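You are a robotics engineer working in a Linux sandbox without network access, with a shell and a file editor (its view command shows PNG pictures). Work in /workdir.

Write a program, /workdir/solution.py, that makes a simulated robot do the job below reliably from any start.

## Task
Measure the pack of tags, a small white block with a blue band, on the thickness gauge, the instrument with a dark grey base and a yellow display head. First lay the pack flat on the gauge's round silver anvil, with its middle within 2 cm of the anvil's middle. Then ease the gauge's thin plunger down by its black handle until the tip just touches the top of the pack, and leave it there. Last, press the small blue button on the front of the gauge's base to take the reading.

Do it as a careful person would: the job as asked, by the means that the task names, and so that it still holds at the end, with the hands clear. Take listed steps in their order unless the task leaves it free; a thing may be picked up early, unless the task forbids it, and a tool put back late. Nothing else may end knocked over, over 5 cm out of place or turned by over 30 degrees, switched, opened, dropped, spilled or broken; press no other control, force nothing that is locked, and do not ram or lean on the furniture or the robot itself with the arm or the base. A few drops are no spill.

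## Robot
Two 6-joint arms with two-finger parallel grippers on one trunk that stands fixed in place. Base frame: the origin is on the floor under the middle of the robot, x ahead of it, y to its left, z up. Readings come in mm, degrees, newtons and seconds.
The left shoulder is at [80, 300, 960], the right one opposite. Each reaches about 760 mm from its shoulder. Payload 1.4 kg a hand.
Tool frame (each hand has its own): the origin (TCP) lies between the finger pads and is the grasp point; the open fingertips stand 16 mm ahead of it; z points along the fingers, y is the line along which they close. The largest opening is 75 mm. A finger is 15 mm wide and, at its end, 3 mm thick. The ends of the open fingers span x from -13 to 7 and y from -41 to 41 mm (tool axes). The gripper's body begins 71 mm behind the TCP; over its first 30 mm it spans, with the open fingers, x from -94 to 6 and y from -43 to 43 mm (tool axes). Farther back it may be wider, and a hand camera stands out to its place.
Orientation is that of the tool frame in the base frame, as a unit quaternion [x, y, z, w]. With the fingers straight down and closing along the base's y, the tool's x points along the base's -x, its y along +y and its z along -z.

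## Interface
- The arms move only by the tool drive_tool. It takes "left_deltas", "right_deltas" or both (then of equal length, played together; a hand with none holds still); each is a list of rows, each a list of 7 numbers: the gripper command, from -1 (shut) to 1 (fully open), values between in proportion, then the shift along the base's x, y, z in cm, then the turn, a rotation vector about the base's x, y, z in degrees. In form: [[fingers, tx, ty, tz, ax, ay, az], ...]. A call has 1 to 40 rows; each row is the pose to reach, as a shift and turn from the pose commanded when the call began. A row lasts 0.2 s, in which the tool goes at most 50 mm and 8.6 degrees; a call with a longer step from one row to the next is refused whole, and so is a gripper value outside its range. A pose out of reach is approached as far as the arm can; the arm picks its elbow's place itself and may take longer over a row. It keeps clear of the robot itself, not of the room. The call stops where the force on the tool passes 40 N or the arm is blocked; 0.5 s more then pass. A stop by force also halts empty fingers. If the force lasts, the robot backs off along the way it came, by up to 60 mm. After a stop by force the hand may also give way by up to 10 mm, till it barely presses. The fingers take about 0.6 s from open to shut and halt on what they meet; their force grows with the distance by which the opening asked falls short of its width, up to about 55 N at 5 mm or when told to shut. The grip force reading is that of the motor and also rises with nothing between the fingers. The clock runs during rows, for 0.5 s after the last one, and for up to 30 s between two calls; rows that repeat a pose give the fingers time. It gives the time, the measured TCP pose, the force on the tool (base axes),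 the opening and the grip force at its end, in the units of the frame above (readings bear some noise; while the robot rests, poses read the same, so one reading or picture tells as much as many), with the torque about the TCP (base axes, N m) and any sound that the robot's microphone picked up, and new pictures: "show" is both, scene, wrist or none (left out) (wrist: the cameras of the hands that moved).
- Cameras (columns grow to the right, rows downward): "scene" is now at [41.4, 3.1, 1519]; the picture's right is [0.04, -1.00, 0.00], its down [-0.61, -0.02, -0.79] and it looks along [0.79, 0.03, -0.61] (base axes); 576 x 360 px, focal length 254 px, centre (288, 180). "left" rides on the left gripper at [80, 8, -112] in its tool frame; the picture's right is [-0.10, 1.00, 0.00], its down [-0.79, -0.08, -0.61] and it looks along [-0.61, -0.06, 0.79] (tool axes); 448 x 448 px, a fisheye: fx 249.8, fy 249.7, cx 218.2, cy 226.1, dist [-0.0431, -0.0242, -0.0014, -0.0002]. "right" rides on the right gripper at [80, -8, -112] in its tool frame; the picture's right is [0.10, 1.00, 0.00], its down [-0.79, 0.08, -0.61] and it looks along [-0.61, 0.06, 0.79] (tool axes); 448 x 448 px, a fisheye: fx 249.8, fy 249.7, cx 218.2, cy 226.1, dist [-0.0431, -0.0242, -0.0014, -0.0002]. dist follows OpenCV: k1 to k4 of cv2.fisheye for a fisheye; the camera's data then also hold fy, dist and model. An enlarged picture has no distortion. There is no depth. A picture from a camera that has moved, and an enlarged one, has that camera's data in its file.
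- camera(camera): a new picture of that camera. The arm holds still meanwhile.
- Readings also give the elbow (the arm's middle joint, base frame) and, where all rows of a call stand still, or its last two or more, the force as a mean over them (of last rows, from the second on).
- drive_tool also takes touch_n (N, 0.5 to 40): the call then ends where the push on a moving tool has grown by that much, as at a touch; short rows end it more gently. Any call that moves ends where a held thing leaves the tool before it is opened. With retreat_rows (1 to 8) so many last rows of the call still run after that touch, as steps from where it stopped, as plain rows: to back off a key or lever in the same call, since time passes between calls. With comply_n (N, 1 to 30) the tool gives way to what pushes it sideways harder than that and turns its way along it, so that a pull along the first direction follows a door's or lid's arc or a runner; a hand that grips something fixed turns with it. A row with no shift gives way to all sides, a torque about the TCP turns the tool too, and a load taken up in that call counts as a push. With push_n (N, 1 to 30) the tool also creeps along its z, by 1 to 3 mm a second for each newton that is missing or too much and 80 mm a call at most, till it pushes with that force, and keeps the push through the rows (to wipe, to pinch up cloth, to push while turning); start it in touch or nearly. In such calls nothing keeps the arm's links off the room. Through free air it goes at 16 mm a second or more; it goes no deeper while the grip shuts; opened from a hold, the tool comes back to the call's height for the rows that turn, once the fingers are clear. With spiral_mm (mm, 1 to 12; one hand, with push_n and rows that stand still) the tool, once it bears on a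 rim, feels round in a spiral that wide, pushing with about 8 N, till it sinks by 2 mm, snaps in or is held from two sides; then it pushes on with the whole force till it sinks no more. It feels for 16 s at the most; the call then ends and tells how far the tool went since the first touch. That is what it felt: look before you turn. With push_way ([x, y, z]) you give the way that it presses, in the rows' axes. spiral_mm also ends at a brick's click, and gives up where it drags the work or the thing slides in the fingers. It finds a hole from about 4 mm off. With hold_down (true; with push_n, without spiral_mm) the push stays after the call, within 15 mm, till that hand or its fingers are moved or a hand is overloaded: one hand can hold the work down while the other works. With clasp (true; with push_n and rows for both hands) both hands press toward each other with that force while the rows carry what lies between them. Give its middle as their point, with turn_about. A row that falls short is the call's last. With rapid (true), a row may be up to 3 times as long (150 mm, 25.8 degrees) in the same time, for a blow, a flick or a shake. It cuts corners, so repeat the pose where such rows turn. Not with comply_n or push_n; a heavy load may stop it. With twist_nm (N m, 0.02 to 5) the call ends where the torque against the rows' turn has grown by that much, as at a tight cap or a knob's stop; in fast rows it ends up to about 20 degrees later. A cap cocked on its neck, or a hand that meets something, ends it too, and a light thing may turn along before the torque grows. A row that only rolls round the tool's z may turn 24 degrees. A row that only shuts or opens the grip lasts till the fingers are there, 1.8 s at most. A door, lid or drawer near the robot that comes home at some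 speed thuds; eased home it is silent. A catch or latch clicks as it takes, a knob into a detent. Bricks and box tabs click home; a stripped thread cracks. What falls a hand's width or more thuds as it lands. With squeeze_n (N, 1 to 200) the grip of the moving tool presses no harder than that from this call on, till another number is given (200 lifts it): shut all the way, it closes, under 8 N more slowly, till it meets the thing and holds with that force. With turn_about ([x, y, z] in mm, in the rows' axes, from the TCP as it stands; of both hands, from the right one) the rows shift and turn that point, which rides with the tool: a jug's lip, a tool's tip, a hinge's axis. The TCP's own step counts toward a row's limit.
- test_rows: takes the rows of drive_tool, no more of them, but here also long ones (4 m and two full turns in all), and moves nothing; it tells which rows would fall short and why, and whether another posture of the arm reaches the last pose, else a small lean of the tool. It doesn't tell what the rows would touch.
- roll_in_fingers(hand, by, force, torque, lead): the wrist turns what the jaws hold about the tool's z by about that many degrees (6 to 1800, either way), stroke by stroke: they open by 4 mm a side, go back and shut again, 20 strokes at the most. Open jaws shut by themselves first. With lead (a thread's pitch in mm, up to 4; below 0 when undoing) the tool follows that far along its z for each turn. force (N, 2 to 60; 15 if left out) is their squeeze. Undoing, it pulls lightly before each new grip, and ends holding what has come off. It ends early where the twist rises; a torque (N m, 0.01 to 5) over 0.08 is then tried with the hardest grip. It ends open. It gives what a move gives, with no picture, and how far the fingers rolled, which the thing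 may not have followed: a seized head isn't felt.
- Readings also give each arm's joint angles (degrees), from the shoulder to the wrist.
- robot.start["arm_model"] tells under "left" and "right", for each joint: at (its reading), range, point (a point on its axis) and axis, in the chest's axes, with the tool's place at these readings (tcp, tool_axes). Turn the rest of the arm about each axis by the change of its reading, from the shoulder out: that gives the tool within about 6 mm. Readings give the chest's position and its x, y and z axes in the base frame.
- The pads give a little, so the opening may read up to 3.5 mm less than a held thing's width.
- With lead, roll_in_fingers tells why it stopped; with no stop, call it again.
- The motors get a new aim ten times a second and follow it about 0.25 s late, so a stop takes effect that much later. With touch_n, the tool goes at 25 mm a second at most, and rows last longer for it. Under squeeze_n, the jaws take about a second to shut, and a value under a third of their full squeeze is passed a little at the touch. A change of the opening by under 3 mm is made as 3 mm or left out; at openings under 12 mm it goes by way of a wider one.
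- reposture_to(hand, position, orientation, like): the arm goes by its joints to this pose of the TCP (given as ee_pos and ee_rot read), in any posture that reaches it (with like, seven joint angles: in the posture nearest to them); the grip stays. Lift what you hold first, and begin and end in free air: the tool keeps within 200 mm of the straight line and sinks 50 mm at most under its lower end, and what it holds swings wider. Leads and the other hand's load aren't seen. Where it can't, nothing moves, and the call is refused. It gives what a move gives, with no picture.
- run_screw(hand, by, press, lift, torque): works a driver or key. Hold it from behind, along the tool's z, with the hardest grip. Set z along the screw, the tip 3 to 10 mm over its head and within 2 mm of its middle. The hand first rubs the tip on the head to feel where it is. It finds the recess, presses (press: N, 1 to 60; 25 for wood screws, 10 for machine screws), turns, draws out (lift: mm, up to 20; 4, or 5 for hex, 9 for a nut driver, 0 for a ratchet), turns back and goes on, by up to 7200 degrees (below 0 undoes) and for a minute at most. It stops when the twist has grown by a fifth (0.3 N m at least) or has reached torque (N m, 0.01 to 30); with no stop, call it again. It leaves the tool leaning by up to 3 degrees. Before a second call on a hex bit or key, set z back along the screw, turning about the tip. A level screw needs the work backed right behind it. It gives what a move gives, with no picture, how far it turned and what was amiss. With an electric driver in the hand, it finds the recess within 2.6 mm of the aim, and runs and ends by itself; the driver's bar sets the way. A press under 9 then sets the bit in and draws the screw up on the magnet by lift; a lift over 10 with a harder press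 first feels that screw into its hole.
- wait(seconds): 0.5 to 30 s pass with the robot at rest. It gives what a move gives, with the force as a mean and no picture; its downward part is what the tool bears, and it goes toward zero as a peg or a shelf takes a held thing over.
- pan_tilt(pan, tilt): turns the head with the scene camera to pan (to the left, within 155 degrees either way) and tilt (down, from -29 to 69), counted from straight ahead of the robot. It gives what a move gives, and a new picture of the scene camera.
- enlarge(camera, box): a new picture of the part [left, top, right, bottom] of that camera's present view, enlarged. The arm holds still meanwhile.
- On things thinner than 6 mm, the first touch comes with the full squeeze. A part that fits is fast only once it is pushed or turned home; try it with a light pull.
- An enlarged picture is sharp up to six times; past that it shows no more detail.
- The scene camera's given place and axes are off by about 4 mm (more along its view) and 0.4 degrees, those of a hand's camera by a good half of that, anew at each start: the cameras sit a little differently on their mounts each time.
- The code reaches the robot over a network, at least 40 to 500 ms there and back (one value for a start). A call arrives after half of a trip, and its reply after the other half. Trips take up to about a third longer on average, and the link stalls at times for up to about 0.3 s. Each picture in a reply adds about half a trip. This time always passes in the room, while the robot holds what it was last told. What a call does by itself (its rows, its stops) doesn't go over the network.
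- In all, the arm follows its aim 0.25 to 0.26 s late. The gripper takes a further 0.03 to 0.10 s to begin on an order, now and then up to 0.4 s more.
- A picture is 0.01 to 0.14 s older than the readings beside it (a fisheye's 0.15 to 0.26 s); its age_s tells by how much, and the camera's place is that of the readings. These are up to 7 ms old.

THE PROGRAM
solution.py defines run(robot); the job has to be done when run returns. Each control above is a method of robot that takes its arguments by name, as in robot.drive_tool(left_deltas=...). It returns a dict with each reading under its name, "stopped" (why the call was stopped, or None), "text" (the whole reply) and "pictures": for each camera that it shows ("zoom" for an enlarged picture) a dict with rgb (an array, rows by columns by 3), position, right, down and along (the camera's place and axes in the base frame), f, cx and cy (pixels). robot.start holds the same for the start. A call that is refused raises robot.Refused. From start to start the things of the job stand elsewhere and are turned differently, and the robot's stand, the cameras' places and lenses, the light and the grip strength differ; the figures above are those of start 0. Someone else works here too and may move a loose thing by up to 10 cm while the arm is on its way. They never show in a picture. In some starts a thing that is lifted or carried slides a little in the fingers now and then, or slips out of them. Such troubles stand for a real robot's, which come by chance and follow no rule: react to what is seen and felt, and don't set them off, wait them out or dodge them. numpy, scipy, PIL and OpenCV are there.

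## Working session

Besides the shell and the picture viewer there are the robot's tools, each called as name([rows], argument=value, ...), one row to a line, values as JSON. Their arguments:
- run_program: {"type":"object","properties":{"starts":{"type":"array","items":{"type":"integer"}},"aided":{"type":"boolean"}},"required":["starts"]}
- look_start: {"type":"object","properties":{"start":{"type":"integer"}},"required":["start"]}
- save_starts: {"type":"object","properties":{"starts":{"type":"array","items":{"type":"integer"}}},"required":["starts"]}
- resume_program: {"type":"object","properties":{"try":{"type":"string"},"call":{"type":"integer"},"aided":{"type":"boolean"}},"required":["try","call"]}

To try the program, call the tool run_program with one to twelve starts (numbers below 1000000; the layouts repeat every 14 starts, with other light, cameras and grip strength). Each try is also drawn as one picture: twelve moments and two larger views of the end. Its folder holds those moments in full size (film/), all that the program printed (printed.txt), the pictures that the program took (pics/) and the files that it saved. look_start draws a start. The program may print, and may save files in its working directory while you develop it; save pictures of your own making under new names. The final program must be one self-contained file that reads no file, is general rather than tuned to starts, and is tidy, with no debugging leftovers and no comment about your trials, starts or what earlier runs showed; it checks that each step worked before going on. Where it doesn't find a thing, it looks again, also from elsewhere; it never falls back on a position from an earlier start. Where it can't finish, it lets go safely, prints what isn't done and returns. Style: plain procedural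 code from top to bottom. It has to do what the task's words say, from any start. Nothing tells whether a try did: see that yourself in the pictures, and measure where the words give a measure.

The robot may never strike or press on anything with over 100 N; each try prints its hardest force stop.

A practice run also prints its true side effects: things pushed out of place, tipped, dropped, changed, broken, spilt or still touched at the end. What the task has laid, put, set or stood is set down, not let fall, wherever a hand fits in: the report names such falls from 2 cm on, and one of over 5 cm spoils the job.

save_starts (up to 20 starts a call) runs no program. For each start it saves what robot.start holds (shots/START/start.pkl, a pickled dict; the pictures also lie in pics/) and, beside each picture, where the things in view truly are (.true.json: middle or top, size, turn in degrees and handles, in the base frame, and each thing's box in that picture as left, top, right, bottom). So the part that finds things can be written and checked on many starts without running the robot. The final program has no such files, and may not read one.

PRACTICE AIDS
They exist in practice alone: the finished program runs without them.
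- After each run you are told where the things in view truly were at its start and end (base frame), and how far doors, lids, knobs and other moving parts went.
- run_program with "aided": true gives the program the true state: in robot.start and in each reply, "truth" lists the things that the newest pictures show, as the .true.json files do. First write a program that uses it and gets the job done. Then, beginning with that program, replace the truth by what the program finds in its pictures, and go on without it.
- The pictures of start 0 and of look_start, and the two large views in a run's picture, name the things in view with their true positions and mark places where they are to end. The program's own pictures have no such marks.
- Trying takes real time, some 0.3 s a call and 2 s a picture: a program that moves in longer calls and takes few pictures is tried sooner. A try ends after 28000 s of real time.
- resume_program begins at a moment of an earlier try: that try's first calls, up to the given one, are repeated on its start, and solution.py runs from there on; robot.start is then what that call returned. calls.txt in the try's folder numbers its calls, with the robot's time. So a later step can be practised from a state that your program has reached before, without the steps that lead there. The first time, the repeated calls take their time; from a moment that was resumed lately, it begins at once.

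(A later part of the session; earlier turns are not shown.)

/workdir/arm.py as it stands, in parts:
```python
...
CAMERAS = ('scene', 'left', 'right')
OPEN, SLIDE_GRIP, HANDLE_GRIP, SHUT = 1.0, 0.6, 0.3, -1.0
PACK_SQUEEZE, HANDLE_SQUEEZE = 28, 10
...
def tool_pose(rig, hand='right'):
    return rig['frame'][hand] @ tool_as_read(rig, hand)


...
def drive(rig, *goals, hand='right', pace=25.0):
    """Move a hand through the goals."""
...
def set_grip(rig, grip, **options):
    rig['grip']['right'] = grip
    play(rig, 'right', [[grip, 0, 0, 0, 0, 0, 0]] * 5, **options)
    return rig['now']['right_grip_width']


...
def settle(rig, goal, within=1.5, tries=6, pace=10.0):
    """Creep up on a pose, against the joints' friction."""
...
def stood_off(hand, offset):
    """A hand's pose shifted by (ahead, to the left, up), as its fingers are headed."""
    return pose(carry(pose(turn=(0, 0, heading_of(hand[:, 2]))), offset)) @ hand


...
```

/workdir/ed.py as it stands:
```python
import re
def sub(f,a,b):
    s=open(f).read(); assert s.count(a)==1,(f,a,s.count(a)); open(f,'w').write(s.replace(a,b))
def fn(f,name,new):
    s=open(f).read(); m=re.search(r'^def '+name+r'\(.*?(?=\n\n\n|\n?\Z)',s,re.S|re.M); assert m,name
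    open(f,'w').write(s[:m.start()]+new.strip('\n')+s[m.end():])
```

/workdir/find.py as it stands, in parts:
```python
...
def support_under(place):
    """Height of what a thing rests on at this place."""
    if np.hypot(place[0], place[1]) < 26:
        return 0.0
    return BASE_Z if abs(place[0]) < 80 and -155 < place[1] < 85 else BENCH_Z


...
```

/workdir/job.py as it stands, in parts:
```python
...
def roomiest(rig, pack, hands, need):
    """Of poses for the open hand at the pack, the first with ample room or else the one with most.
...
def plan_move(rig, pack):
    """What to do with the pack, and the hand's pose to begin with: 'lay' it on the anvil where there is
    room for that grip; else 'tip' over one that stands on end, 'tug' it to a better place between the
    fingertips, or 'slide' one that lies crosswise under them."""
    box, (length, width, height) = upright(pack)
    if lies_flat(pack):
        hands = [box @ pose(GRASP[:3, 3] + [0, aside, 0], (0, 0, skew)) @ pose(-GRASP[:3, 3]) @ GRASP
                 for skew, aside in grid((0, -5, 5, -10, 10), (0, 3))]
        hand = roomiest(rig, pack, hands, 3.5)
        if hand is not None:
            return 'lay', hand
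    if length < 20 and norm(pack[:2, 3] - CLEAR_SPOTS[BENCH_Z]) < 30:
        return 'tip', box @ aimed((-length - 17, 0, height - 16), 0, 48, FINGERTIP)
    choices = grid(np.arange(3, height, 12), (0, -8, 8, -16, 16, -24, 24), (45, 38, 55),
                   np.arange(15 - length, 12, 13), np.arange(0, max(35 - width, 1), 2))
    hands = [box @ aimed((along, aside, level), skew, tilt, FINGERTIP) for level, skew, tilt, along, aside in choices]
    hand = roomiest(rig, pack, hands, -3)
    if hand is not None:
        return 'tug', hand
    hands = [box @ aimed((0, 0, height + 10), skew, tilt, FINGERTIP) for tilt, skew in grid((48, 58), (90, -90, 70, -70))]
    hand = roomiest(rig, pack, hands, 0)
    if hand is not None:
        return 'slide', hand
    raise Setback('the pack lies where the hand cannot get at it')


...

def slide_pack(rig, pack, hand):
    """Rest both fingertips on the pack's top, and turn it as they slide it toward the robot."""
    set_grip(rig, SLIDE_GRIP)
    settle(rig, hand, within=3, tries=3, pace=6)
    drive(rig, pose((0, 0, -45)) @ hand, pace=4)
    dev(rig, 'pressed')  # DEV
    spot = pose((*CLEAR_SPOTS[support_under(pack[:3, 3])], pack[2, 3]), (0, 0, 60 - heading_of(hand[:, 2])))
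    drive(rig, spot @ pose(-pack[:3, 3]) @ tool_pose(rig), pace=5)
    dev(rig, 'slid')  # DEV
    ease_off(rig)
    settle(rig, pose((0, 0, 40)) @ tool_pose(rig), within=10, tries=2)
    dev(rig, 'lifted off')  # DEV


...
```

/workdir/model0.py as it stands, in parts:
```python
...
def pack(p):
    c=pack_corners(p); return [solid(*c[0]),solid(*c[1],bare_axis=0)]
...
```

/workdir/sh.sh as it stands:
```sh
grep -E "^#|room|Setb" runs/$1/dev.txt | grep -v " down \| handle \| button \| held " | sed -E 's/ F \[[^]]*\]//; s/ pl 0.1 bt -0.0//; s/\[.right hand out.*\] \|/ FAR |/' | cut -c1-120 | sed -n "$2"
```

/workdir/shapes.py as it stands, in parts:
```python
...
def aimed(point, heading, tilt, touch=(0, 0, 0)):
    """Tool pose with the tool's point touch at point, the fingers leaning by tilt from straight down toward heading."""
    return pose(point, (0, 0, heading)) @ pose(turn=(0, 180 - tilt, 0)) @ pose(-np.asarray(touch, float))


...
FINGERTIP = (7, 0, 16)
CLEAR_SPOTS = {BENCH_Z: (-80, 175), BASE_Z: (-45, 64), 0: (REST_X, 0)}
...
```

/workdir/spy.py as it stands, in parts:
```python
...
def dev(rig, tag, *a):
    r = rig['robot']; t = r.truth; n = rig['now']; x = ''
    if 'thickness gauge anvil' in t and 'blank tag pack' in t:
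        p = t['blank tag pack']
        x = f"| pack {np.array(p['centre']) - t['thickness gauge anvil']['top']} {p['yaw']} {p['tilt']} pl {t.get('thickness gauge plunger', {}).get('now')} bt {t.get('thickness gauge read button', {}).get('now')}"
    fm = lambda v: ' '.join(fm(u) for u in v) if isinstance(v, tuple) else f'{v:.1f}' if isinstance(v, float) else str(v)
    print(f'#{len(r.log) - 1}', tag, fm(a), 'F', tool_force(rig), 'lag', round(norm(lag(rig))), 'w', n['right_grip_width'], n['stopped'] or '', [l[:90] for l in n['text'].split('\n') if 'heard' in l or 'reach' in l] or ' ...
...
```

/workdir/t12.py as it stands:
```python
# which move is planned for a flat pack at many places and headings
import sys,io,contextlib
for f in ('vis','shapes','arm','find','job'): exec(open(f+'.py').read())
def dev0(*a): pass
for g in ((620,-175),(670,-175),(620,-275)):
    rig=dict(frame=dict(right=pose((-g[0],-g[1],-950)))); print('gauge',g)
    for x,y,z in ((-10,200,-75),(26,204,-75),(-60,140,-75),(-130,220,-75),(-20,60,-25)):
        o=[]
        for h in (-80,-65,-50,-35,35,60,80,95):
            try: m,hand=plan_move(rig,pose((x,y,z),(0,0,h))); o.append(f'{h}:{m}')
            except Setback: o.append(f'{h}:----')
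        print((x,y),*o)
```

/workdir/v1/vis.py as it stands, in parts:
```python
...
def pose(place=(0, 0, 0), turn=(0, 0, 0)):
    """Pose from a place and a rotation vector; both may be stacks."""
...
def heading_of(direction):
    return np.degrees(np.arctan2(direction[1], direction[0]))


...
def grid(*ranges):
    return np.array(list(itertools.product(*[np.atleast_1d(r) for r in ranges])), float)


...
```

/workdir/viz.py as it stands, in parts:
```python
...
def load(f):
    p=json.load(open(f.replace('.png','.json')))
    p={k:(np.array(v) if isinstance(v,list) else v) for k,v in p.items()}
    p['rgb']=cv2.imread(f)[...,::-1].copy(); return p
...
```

```bash
cd /workdir; for d in 023_start7 024_start12; do echo == $d; grep -E "^#|room" runs/$d/dev.txt | sed -E 's/ pl 0.1 bt -0.0//' | cut -c1-135 | sed -n '1,15p'; done; python3 - <<'E'
import pickle,numpy as np
np.set_printoptions(precision=1,suppress=True,linewidth=200)
L=pickle.load(open('runs/023_start7/log.pkl','rb'))
for j in range(22,34):
    n,k,r=L[j]
    if n=='drive_tool': print(j,len(k['right_deltas']),np.array(k['right_deltas'][-1]),r['right_ee_pos'],r['right_wrist_force'],r['right_grip_width'],[l[:90] for l in r['text'].split('\n') if 'reach' in l])
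E
```

```text
== 023_start7
#13 state False 0.2 F [ 4.5 -0.   2.4] lag 3 w 72.9   | pack [-10. 201. -75.] 114.0 0
   room 8.0 at [ 0. -7. 41.] 90 48
   room 8.0 at [ 0. -7. 41.] 90 48
   room 8.0 at [ 0. -7. 41.] 90 48
#28 pressed  F [-4.1 -2.2  2.8] lag 41 w 59.8   | pack [-10. 202. -75.] 114.0 0
#29 slid  F [0.9 1.9 1.3] lag 14 w 59.6   | pack [-10. 202. -75.] 114.0 0
#32 lifted off  F [ 3.2  2.3 -0.9] lag 10 w 59.8   | pack [-10. 202. -75.] 114.0 0
#38 state False 0.2 F [2.4 1.9 2.5] lag 2 w 59.8   | pack [-10. 202. -75.] 114.0 0
   room 8.0 at [ 0. -7. 41.] 90 48
   room 8.0 at [ 0. -7. 41.] 90 48
   room 8.0 at [ 0. -7. 41.] 90 48
#54 pressed  F [0.8 1.9 4.9] lag 34 w 59.8   | pack [-10. 202. -75.] 114.0 0
#55 slid  F [ 6.9  5.  -0.2] lag 8 w 59.8   | pack [-10. 202. -75.] 114.0 0
#58 lifted off  F [ 1.9  0.6 -1.1] lag 13 w 59.8   | pack [-10. 202. -75.] 114.0 0
#64 state False -0.2 F [1.7 2.1 1.8] lag 4 w 59.8   | pack [-10. 202. -75.] 114.0 0
== 024_start12
#13 state False 0.2 F [2.6 0.  2.4] lag 4 w 72.8   | pack [ 26. 204. -75.] 110.0 180
   room 8.0 at [ -0. -10.  40.] 90 58
   room 8.0 at [  0. -10.  40.] 90 58
   room 8.0 at [  0. -10.  40.] 90 58
#29 pressed  F [0.2 0.1 4.3] lag 35 w 59.8   | pack [ 26. 204. -75.] 110.0 180
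#30 slid  F [4.5 4.2 2.8] lag 24 w 59.8   | pack [ 26. 204. -75.] 110.0 180
#33 lifted off  F [-5.8 -2.1 -1.6] lag 13 w 59.8   | pack [ 26. 204. -75.] 110.0 180
#39 state False 0.2 F [2.2 3.4 2.1] lag 1 w 59.8   | pack [ 26. 204. -75.] 110.0 180
   room 8.0 at [  0. -10.  40.] 90 58
   room 8.0 at [  0. -10.  40.] 90 58
   room 8.0 at [ -0. -10.  40.] 90 58
#54 pressed  F [-0.5  0.3  4.4] lag 39 w 59.8   | pack [ 26. 204. -75.] 110.0 180
#55 slid  F [3.7 4.3 2.3] lag 28 w 59.8   | pack [ 26. 204. -75.] 110.0 180
#58 lifted off  F [ 1.4  1.2 -2.3] lag 14 w 59.8   | pack [ 26. 204. -75.] 110.0 180
#64 state False 0.4 F [2.8 2.9 2.9] lag 2 w 59.8   | pack [ 26. 204. -75.] 110.0 180
22 5 [ 1.   4.3  0.5 -2.5 -0.1 -0.3 -0.2] [589.3, 14.6, 962.7] [-9.0, -5.2, -3.0] 72.9 []
25 5 [0.6 0.  0.  0.  0.  0.  0. ] [589.2, 14.5, 963.1] [-5.7, -3.4, -1.4] 59.8 []
26 9 [ 0.6  1.4  0.5 -4.4  0.2  0.1  0.1] [603.5, 20.6, 922.5] [0.6, 1.2, 1.8] 59.8 []
27 2 [ 0.6 -0.  -0.1 -0.4 -0.1 -0.1 -0.1] [603.2, 19.9, 916.2] [1.5, 1.8, 1.0] 59.8 []
28 12 [ 0.6  0.  -0.2 -4.2  0.1 -0.2 -0.1] [621.5, 27.9, 904.7] [-4.0, -2.2, 2.9] 59.8 []
29 17 [ 0.6 -7.3 -2.3  0.  -0.4  1.5 36.3] [541.0, -0.1, 877.2] [0.8, 2.0, 1.2] 59.6 []
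30 3 [ 0.6  0.9  0.6  0.8 -0.   0.   0. ] [539.4, -0.7, 878.8] [-7.4, -2.0, 0.2] 59.8 []
31 6 [ 0.6 -0.   0.2  4.   0.   0.   0. ] [538.6, 0.2, 903.6] [0.3, -0.5, -2.1] 59.8 []
32 3 [ 0.6  0.   0.1  1.5  0.8 -1.4 -0.1] [540.7, 0.2, 922.2] [3.1, 2.4, -1.0] 59.8 []
33 4 [ 0.6 -1.3 -2.1  4.5 -0.  -0.  -0. ] [527.3, -18.6, 967.4] [2.2, 1.0, -0.6] 59.8 []
```

```bash
cd /workdir && python3 - <<'E'
from ed import *
sub('job.py','''    hands = [box @ aimed((0, 0, height + 10), skew, tilt, FINGERTIP) for tilt, skew in grid((48, 58), (90, -90, 70, -70))]
    hand = roomiest(rig, pack, hands, 0)
    if hand is not None:
        return 'slide', hand
''','''    hands = [box @ aimed((0, side * (width + beyond), height - 13), side * 90, tilt, FINGERTIP)
             for side, tilt, beyond in grid((1, -1), (42, 50, 58), (20, 25, 30))]
    hand = roomiest(rig, pack, hands, -3)
    if hand is not None:
        return 'rake', hand
''')
sub('job.py',"fingertips, or 'slide' one that lies crosswise under them.","fingertips, or 'rake' in one that lies crosswise.")
fn('job.py','slide_pack','''
def rake_pack(rig, pack, hand):
    """Lower both fingertips behind the pack's long side, and turn it as they draw it toward the robot."""
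    set_grip(rig, RAKE_GRIP)
    settle(rig, hand, within=3, tries=3, pace=6)
    dev(rig, 'behind')  # DEV
    heading = heading_of(hand[:, 2])
    spot_x, spot_y = CLEAR_SPOTS[support_under(pack[:3, 3])]
    spot = pose((spot_x - 25, spot_y, pack[2, 3]), (0, 0, (62 if heading > 20 else -28) - heading))
    drive(rig, spot @ pose(-pack[:3, 3]) @ hand, pace=5)
    dev(rig, 'raked')  # DEV
    settle(rig, stood_off(tool_pose(rig), (8, 0, 45)), within=10, tries=2)
''')
sub('job.py',"slide_pack(rig, pack, hand)","rake_pack(rig, pack, hand)")
sub('arm.py',"SLIDE_GRIP","RAKE_GRIP")
E
sh mk.sh; python3 t12.py
```

```text
gauge (620, -175)
(-10, 200) -80:rake -65:rake -50:rake -35:tug 35:lay 60:tug 80:tug 95:rake
(26, 204) -80:---- -65:---- -50:---- -35:---- 35:lay 60:tug 80:---- 95:----
(-60, 140) -80:rake -65:rake -50:tug -35:lay 35:tug 60:tug 80:tug 95:rake
(-130, 220) -80:rake -65:rake -50:tug -35:lay 35:lay 60:lay 80:tug 95:rake
(-20, 60) -80:---- -65:---- -50:tug -35:lay 35:tug 60:---- 80:---- 95:----
gauge (670, -175)
(-10, 200) -80:---- -65:---- -50:---- -35:---- 35:lay 60:tug 80:---- 95:----
(26, 204) -80:---- -65:---- -50:---- -35:---- 35:lay 60:tug 80:---- 95:----
(-60, 140) -80:rake -65:rake -50:tug -35:lay 35:tug 60:tug 80:tug 95:rake
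(-130, 220) -80:rake -65:rake -50:tug -35:lay 35:lay 60:lay 80:tug 95:rake
(-20, 60) -80:---- -65:---- -50:tug -35:lay 35:tug 60:---- 80:---- 95:----
gauge (620, -275)
(-10, 200) -80:rake -65:rake -50:tug -35:lay 35:lay 60:tug 80:tug 95:rake
(26, 204) -80:rake -65:rake -50:tug -35:lay 35:lay 60:tug 80:tug 95:rake
(-60, 140) -80:rake -65:rake -50:tug -35:lay 35:tug 60:tug 80:tug 95:rake
(-130, 220) -80:rake -65:rake -50:tug -35:lay 35:lay 60:lay 80:tug 95:rake
(-20, 60) -80:---- -65:---- -50:tug -35:lay 35:tug 60:---- 80:---- 95:----
```

resume_program(try="019_start7", call=45, aided=true)

```text
start 7: the program ran to its end; ended at 335 s after 122 calls; force stops 0; side effects: none; picture: runs/025_start7/film.png
truly, at the start (base frame, mm): blank tag pack middle [580.0, -4.0, 875.0], turned -180.0 degrees; thickness gauge anvil top [620.0, -175.0, 950.0], turned 90.0 degrees; thickness gauge plunger middle [620.0, -166.0, 1066.0], slid to 0.1 (shut 0.0, open 50.0); thickness gauge read button middle [580.0, -83.0, 891.0], slid to -0.0 (shut 0.0, open 3.0); tool unit top drawer middle [700.0, 139.0, 728.0], slid to 0.0 (shut 0.0, open 408.0); chip tray middle [770.0, -248.0, 864.0], turned 175.0 degrees; spray bottle middle [773.0, -319.0, 996.0], turned 180.0 degrees
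truly, at the end (base frame, mm): blank tag pack middle [613.0, -176.0, 965.0], turned -178.0 degrees; thickness gauge anvil top [620.0, -175.0, 950.0], turned 90.0 degrees; thickness gauge plunger middle [620.0, -166.0, 1046.0], slid to 20.0 (shut 0.0, open 50.0); thickness gauge read button middle [580.0, -83.0, 891.0], slid to -0.0 (shut 0.0, open 3.0); spray bottle middle [773.0, -319.0, 996.0], turned 180.0 degrees; chip tray middle [770.0, -248.0, 864.0], turned 175.0 degrees; wafer tweezers middle [820.0, 78.0, 864.0], turned 110.0 degrees; wafer carrier middle [790.0, -58.0, 867.0], turned 170.0 degrees
truly, parts that move: thickness gauge plunger slides from 0 (shut) to 50 (open) mm: 0.1 at the start, 0 to 20 on the way, 20 at the end; thickness gauge read button slides from 0 (shut) to 3 (open) mm: -0 at the start, -0 to 2.2 on the way, -0 at the end; tool unit top drawer slides from 0 (shut) to 408 (open) mm: 0 at the start, 0 to 0 on the way, 0 at the end; second spray bottle trigger turns from 0 (shut) to 20 (open) degrees: -0 at the start, -0 to -0 on the way, -0 at the end; tool unit third drawer slides from 0 (shut) to 408 (open) mm: 0 at the start, 0 to 0 on the way, 0 at the end
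```

```bash
cd /workdir && ls && cat mk.sh && wc -l vis.py shapes.py arm.py find.py job.py && grep -n "DEV" vis.py shapes.py arm.py find.py job.py | wc -l
```

```text
a.png
all.png
arm.py
b.png
ba.py
dat.py
ed.py
exp1.py
exp2.py
fba.py
find.py
hack.py
job.py
job_push.py
kin.py
lib0.py
m.png
m1.py
mk.sh
mkh.sh
model0.py
mont.py
p.pkl
p2.pkl
pics
replay.py
runs
rv.py
sh.sh
shapes.py
shots
sol_bak.py
solution.py
spy.py
start0
t1.py
t10.py
t11.py
t12.py
t2.py
t3.py
t4.py
t5.py
t6.py
t7.py
t8.py
t9.py
v1
vdbg.py
vis.py
vis_ba.py
viz.py
cat vis.py shapes.py arm.py find.py job.py spy.py > solution.py
  261 vis.py
   65 shapes.py
  193 arm.py
  157 find.py
  372 job.py
 1048 total
28
```

```bash
cd /workdir && cat vis.py shapes.py
```

```text
import itertools

import cv2
import numpy as np
from numpy.linalg import inv, norm
from scipy.ndimage import map_coordinates
from scipy.spatial import ConvexHull
from scipy.spatial.transform import Rotation


# ---------------------------------------------------------------- poses (4 x 4, mm and degrees)

def pose(place=(0, 0, 0), turn=(0, 0, 0)):
    """Pose from a place and a rotation vector; both may be stacks."""
    place, turn = np.broadcast_arrays(np.asarray(place, float), np.asarray(turn, float))
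    out = np.zeros(place.shape[:-1] + (4, 4))
    out[..., :3, :3] = Rotation.from_rotvec(turn.copy(), degrees=True).as_matrix()
    out[..., :3, 3] = place
    out[..., 3, 3] = 1
    return out


def turn_of(frame):
    return Rotation.from_matrix(frame[:3, :3]).as_rotvec(degrees=True)


def heading_of(direction):
    return np.degrees(np.arctan2(direction[1], direction[0]))


def carry(frame, points):
    """Points moved by a pose, or by each of a stack of poses."""
    moved = np.asarray(points, float) @ np.swapaxes(frame[..., :3, :3], -1, -2)
    return moved + (frame[:, None, :3, 3] if frame.ndim == 3 else frame[:3, 3])


def nudged(frame, axes, step):
    """A pose shifted by step[:3] and turned by step[3:], both in the given axes."""
    step = np.asarray(step, float)
    return axes @ pose(step[..., :3], step[..., 3:]) @ inv(axes) @ frame


def grid(*ranges):
    return np.array(list(itertools.product(*[np.atleast_1d(r) for r in ranges])), float)


# ---------------------------------------------------------------- shapes

def block(x, y, z, bevel=0.0):
    """Corners of a box with bevelled edges."""
    low, high = np.array([x, y, z], float).T
    signs = grid(*[(-1, 1)] * 3)
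    half = (high - low) / 2
    return np.vstack([(low + high) / 2 + signs * (half - bevel + bevel * e) for e in np.eye(3)])


def drum(x, y, z, radius, bevel=0.0):
    """Corners of a cylinder with bevelled rims; its axis is the one given as a range."""
    axis = [np.size(v) for v in (x, y, z)].index(2)
    start, end = (x, y, z)[axis]
    middle = np.array([np.mean(v) for v in (x, y, z)], float)
    angles = np.linspace(0, 2 * np.pi, 24, endpoint=False)
    ring = np.insert(np.c_[np.cos(angles), np.sin(angles)], axis, 0, axis=1)
    rings = []
    for level, inset in ((start, bevel), (start + bevel, 0), (end - bevel, 0), (end, bevel)):
        middle[axis] = level
        rings.append(middle + ring * (radius - inset))
    return np.vstack(rings)


def solid(corners, tone=None, bare_axis=None):
    """A convex part. tone tells how it stands out (None: it only hides other things);
    faces square to bare_axis do not show that tone."""
    hull = ConvexHull(corners)
    planes = hull.equations
    edges = [(*np.delete(hull.simplices[i], k), i, j)
             for i, others in enumerate(hull.neighbors) for k, j in enumerate(others)
             if j > i and planes[i, :3] @ planes[j, :3] < 0.99999]
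    painted = np.ones(len(planes), bool) if bare_axis is None else abs(planes[:, bare_axis]) < 0.9
    return dict(corners=np.asarray(corners, float), planes=planes, edges=np.array(edges), painted=painted,
                bounds=np.unique(planes.round(5), axis=0), tone=tone)


def moved(parts, frame):
    """The same parts at another pose."""
    return [dict(part, corners=carry(frame, part['corners']), planes=part['planes'] @ inv(frame),
                 bounds=part['bounds'] @ inv(frame)) for part in parts]


def clearance(parts, others):
    """The widest gap that a face leaves between the two nearest parts; below 0 where they overlap."""
    def gap(a, b):
        return (b['corners'] @ a['bounds'][:, :3].T + a['bounds'][:, 3]).min(axis=0).max()
    return min(max(gap(a, b), gap(b, a)) for a in parts for b in others)


# ---------------------------------------------------------------- fitting shapes to pictures

DARK, BLUE, YELLOW, PLAIN = range(4)


def make_view(picture):
    """A picture with its camera's pose and one white-balanced map for each tone."""
    rgb = picture['rgb'].astype(np.float32)
    light = rgb.min(axis=2)
    rgb /= np.median(rgb[light >= np.percentile(light, 70)], axis=0) + 1
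    red, green, blue = np.moveaxis(cv2.GaussianBlur(rgb, (0, 0), 0.7), 2, 0)
    grey = (red + green + blue) / 3
    camera = pose(picture['position'])
    axes = np.column_stack([picture['right'], picture['down'], picture['along']])
    camera[:3, :3] = Rotation.from_matrix(axes).as_matrix()
    return dict(picture, camera=camera, hiders=[],
                maps=np.stack([-grey, blue - red, (red + green) / 2 - blue, 2.5 * grey]))


def project(view, points):
    """Pixel coordinates (column, row) of points."""
    x, y, z = np.moveaxis(carry(inv(view['camera']), points), -1, 0)
    if 'dist' in view:
        radius = np.hypot(x, y) + 1e-9
        angle = np.minimum(np.arctan2(radius, z), 1.3)
        scale = angle * np.polyval(np.r_[view['dist'][::-1], 1], angle ** 2) / radius
    else:
        scale = 1 / np.maximum(z, 1)
    return np.stack([view['cx'] - 0.5 + view['f'] * scale * x, view['cy'] - 0.5 + view['f'] * scale * y], axis=-1)


def ray(view, pixel):
    """The direction in which a pixel looks."""
    flat = (pixel + 0.5 - [view['cx'], view['cy']]) / view['f']
    radius = norm(flat) + 1e-9
    angle = np.arctan(radius)
    if 'dist' in view:
        angles = np.linspace(0, 1.3, 60)
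        angle = np.interp(radius, angles * np.polyval(np.r_[view['dist'][::-1], 1], angles ** 2), angles)
    return view['camera'][:3, :3] @ np.r_[flat / radius * np.sin(angle), np.cos(angle)]


def patches(view, tone):
    """Direction and apparent size (radians) of the largest patches of a colour, strong or pale."""
    out = []
    for level in (0.22, 0.1):
        mask = cv2.morphologyEx((view['maps'][tone] > level).astype(np.uint8), cv2.MORPH_OPEN, np.ones((2, 2), np.uint8))
        _, _, stats, middles = cv2.connectedComponentsWithStats(mask)
        for i in 1 + np.argsort(-stats[1:, cv2.CC_STAT_AREA])[:15]:
            direction, size = ray(view, middles[i]), np.sqrt(stats[i, cv2.CC_STAT_AREA]) / view['f']
            if all(norm(direction - other) > 0.15 * size or size > 1.5 * known for other, known in out):
                out.append((direction, size))
    return out


def in_picture(view, pixels, margin=4):
    height, width = view['maps'].shape[1:]
    inside = ((pixels >= margin) & (pixels < np.array([width, height]) - 1 - margin)).all(axis=-1)
    if 'dist' in view:
        inside &= norm(pixels - [view['cx'], view['cy']], axis=-1) < 0.9 * view['f']
    return inside


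def hidden(eye, points, parts):
    """Which points lie behind one of the parts."""
    rays = points - eye
    last = 1 - 1.5 / norm(rays, axis=1)
    behind = np.zeros(len(points), bool)
    for part in parts:
        slope = rays @ part['bounds'][:, :3].T + 1e-12
        crossing = -(part['bounds'] @ np.r_[eye, 1]) / slope
        enter = np.where(slope < 0, crossing, 0).max(axis=1)
        leave = np.where(slope > 0, crossing, np.inf).min(axis=1)
        behind |= np.maximum(enter, 0) < np.minimum(leave, last)
    return behind


def outline(view, parts, frame, spacing=5.0):
    """Visible points on the parts' outlines: place in the parts' frame, inward direction
    in the picture, tone and the part's number."""
    eye = carry(inv(frame), view['camera'][:3, 3])
    hiders = moved(view['hiders'], inv(frame))
    rows = [np.zeros((0, 11))]
    for number, part in enumerate(parts):
        if part['tone'] is None:
            continue
        shown = (part['planes'] @ np.r_[eye, 1] > 0) & part['painted']
        a, b, i, j = part['edges'][shown[part['edges'][:, 2]] != shown[part['edges'][:, 3]]].T
        if not len(a):
            continue
        start, along = part['corners'][a], part['corners'][b] - part['corners'][a]
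        face, other = part['planes'][np.where(shown[i], i, j), :3], part['planes'][np.where(shown[i], j, i), :3]
        inward = face * np.sum(face * other, axis=1, keepdims=True) - other
        ends = [project(view, carry(frame, p)) for p in (start, start + along)]
        total = np.r_[0, np.cumsum(np.minimum(norm(ends[1] - ends[0], axis=1), 600) + 1e-6)]
        stations = np.arange(spacing / 2, total[-1], spacing)
        k = np.searchsorted(total, stations) - 1
        frac = ((stations - total[k]) / np.diff(total)[k])
        points = start[k] + along[k] * frac[:, None]
        free = ~hidden(eye, points, [p for p in parts if p is not part] + hiders)
        rows.append(np.c_[points, along[k], inward[k], np.tile([part['tone'], number], (len(k), 1))][free])
    rows = np.vstack(rows)
    points = rows[:, :3]
    pixels, ahead, inside = [project(view, carry(frame, points + 1e-3 * d)) for d in (0, rows[:, 3:6], rows[:, 6:9])]
    normals = (ahead - pixels) @ [[0, 1], [-1, 0]]
    normals *= np.sign(np.sum(normals * (inside - pixels), axis=1, keepdims=True)) / (norm(normals, axis=1, keepdims=True) + 1e-12)
    keep = in_picture(view, pixels)
    return points[keep], normals[keep], rows[keep, 9].astype(int), rows[keep, 10].astype(int)


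def coarse_scores(view, parts, frame, candidates, blur):
    """How well the outline, as it looks at frame, follows the picture's edges at each candidate pose."""
    if blur not in view.setdefault('slopes', {}):
        soft = [cv2.GaussianBlur(m, (0, 0), blur) for m in view['maps']]
        slopes = np.stack([np.stack(np.gradient(m)[::-1], axis=-1) for m in soft]) * blur
        view['slopes'][blur] = slopes / np.sqrt(np.sum(slopes ** 2, axis=-1, keepdims=True) + 0.03 ** 2)
    points, normals, tones, _ = outline(view, parts, frame, spacing=2.5 * blur)
    pixels = project(view, carry(candidates, points))
    inside = in_picture(view, pixels)
    column, row = np.moveaxis(np.rint(pixels * inside[..., None]).astype(int), -1, 0)
    match = np.sum(view['slopes'][blur][tones, row, column] * normals, axis=-1)
    match = np.where(tones == PLAIN, 0.5 * match ** 4, np.maximum(match, 0) ** 4)
    return np.sum(match * inside, axis=1) / max(len(points), 10)


def find_edges(view, pixels, normals, tones, reach):
    """Offset along each normal to the likeliest edge nearby, and that edge's strength (0 to 1)."""
    offsets = np.arange(-int(2 * reach) - 2, int(2 * reach) + 3)
    sideways = normals @ [[0, 1], [-1, 0]]
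    spots = (pixels[:, None, None] + normals[:, None, None] * offsets[None, :, None, None]
             + sideways[:, None, None] * np.array([-1.5, 0, 1.5])[None, None, :, None])
    layer = np.broadcast_to(tones[:, None, None], spots.shape[:-1])
    profile = map_coordinates(view['maps'], [layer, spots[..., 1], spots[..., 0]], order=1, mode='nearest').mean(axis=2)
    slope = np.gradient(profile, axis=1)
    slope = np.where(tones[:, None] == PLAIN, abs(slope), np.maximum(slope, 0))
    before, here, after = slope[:, :-2], slope[:, 1:-1], slope[:, 2:]
    place = offsets[1:-1] + np.clip((after - before) / np.maximum(4 * here - 2 * before - 2 * after, 1e-6), -0.5, 0.5)
    strength = here ** 2 / (here ** 2 + 0.035 ** 2) * ((here >= before) & (here > after))
    best = np.argmax(strength * np.sqrt(here) * np.exp(-0.5 * (place / reach) ** 2), axis=1)
    index = np.arange(len(pixels))
    return place[index, best], strength[index, best]


def refine(views, parts, frame, prior, axes, slack, reaches=(6, 4, 3, 2, 1.5, 1.5)):
    """Pull a pose onto the edges in the views. It may leave prior by about slack (mm and degrees
    in the given axes). Returns the pose and, for each part, the outline's points found and expected."""
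    weight = 1 / np.asarray(slack, float) ** 2
    for reach in reaches:
        normal, gradient = np.diag(weight), np.zeros(6)
        found, expected = np.zeros(len(parts)), np.zeros(len(parts))
        away = inv(axes) @ frame @ inv(prior) @ axes
        gradient -= weight * np.r_[away[:3, 3], turn_of(away)]
        for view in views:
            points, normals, tones, numbers = outline(view, parts, frame)
            pixels = project(view, carry(frame, points))
            offset, strength = find_edges(view, pixels, normals, tones, reach)
            shifted = project(view, carry(nudged(frame, axes, 0.01 * np.eye(6)), points))
            jacobian = np.sum((shifted - pixels) * normals, axis=-1).T / 0.01
            trust = strength * np.where(tones == PLAIN, 0.4, 1) / (1 + (offset / (0.6 * reach)) ** 2) / reach
            normal = normal + jacobian.T @ (jacobian * trust[:, None])
            gradient += jacobian.T @ (trust * offset)
            found += np.bincount(numbers, np.minimum(2 * strength, 1) * (abs(offset) < 1.2), len(parts))
            expected += np.bincount(numbers, minlength=len(parts))
        frame = nudged(frame, axes, np.linalg.solve(normal, gradient))
    return frame, found, expected


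# ---------------------------------------------------------------- the things

# The gauge's frame has its origin on the anvil's top, y toward the gauge's front and z up.
BENCH_Z, BASE_Z, TIP_Z, HANDLE_Z = -90.0, -40.0, 50.0, 116.0
BUTTON = np.array([-40.0, 96.0, -59.0])
HEAD = np.array([0.0, -27.0, 205.0])
GAUGE = [solid(block((-80, 80), (-154.5, 84.7), (BENCH_Z - 1, BASE_Z), 3.5), DARK),
         solid(block((-41.7, 41.7), (-40, -14.5), (176, 235), 7), YELLOW),
         solid(block((-18, 18), (-115.5, -19.3), (140, 170), 2.5), DARK),
         solid(block((-40, 40), (-16, -13), (193, 227)), DARK),
         solid(drum(BUTTON[0], (90, BUTTON[1]), BUTTON[2], 7.5, 0.5), BLUE),
         solid(drum(0, 0, (BASE_Z, -2), 26), PLAIN, bare_axis=2),
         solid(drum(0, -105.3, (BASE_Z - 2, 210), 13, 1.5), PLAIN),
         solid(block((-83, -79), (36, 64), (BENCH_Z, -56)), PLAIN),
         solid(block((-83, -79), (-135, -107), (BENCH_Z, -56)), PLAIN)]
PLUNGER = [solid(block((-12, 12), (-10, 34.4), (HANDLE_Z - 5.8, HANDLE_Z + 5.8), 3), DARK),
           solid(drum(0, -5.3, (TIP_Z, 179), 2.8), PLAIN)]

# The pack's frame has its origin in the pack's middle and x along its length.
PACK_HALF = np.array([43.0, 27.0, 15.0])
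PACK = [solid(block((-11.8, 11.8), (-27.2, 27.2), (-15.2, 15.2)), BLUE, bare_axis=0),
        solid(block(*np.c_[-PACK_HALF, PACK_HALF], 2.2), PLAIN)]
# The turns in which it may come to rest: flat, on an edge, or leaning on something.
FLAT = [(0, 0, 0)]
ANY_WAY = FLAT + [(roll, 0, 0) for roll in (90, 55, -55)] + [(0, pitch, 0) for pitch in (90, 60, -60, 35, -35)]

# The ends of the open fingers, in the tool's frame.
FINGER_ENDS = [solid([(x, side * (37.5 + y), z) for x, y, z in
                      [(7, -0.3, 14), (-4, -0.3, 14), (7, 1.9, 14), (-4, 1.9, 14),
                       (-19, 0, -2), (-31, 0, -22), (7, 0, -22), (7, 9.6, -22)]], DARK) for side in (-1, 1)]


def hand_shape(opening):
    """A gripper without its camera, a little oversize."""
    tip = [(8, 16, 3), (-6, 16, 3), (8, -13, 8), (-49, -13, 8)]
    root = tip[2:] + [(8, -50, 24), (8, -64, 26), (-96, -64, 26), (-96, -45, 15)]
    return ([solid([(x, side * (opening / 2 + y), z) for x, z, thick in piece for y in (-0.5, thick)])
             for piece in (tip, root) for side in (-1, 1)]
            + [solid(block((-96, 8), (-46, 46), (-100, -64))), solid(drum(-44, 0, (-220, -90), 34))])


OPEN_HAND = hand_shape(75) + [solid(block((8, 95), (-28, 20), (-150, -100)))]

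# The right arm is stretched when this point of the tool's frame is ARM_LENGTH away from the shoulder.
WRIST, SHOULDER, ARM_LENGTH = (-77, 0, -230), (80, -300, 965), 546


def aimed(point, heading, tilt, touch=(0, 0, 0)):
    """Tool pose with the tool's point touch at point, the fingers leaning by tilt from straight down toward heading."""
    return pose(point, (0, 0, heading)) @ pose(turn=(0, 180 - tilt, 0)) @ pose(-np.asarray(touch, float))


# The hand's camera hangs under the leaning hand and the fingers' backs rise above it. Only a grip near
# the pack's end, at this lean, clears both the bench and the plunger's handle.
GRASP = aimed((-36, 0, 5), 0, 53)
STAND_OFFS = [(-55, 0, 75), (-15, 0, 42)]
REST_X = -6.0
TOUCH_DROP = TIP_Z - 2 * PACK_HALF[2]
FINGERTIP = (7, 0, 16)
CLEAR_SPOTS = {BENCH_Z: (-80, 175), BASE_Z: (-45, 64), 0: (REST_X, 0)}
CORNER = aimed((-140, 130, 50), -10, 52)
LEFT_POST = aimed((-160, 520, 70), -68, 58, (80, 8, -112))
LOOKOUTS = [aimed((-220, -20, 70), 0, 50), aimed((-200, 170, 70), -15, 45)]
```

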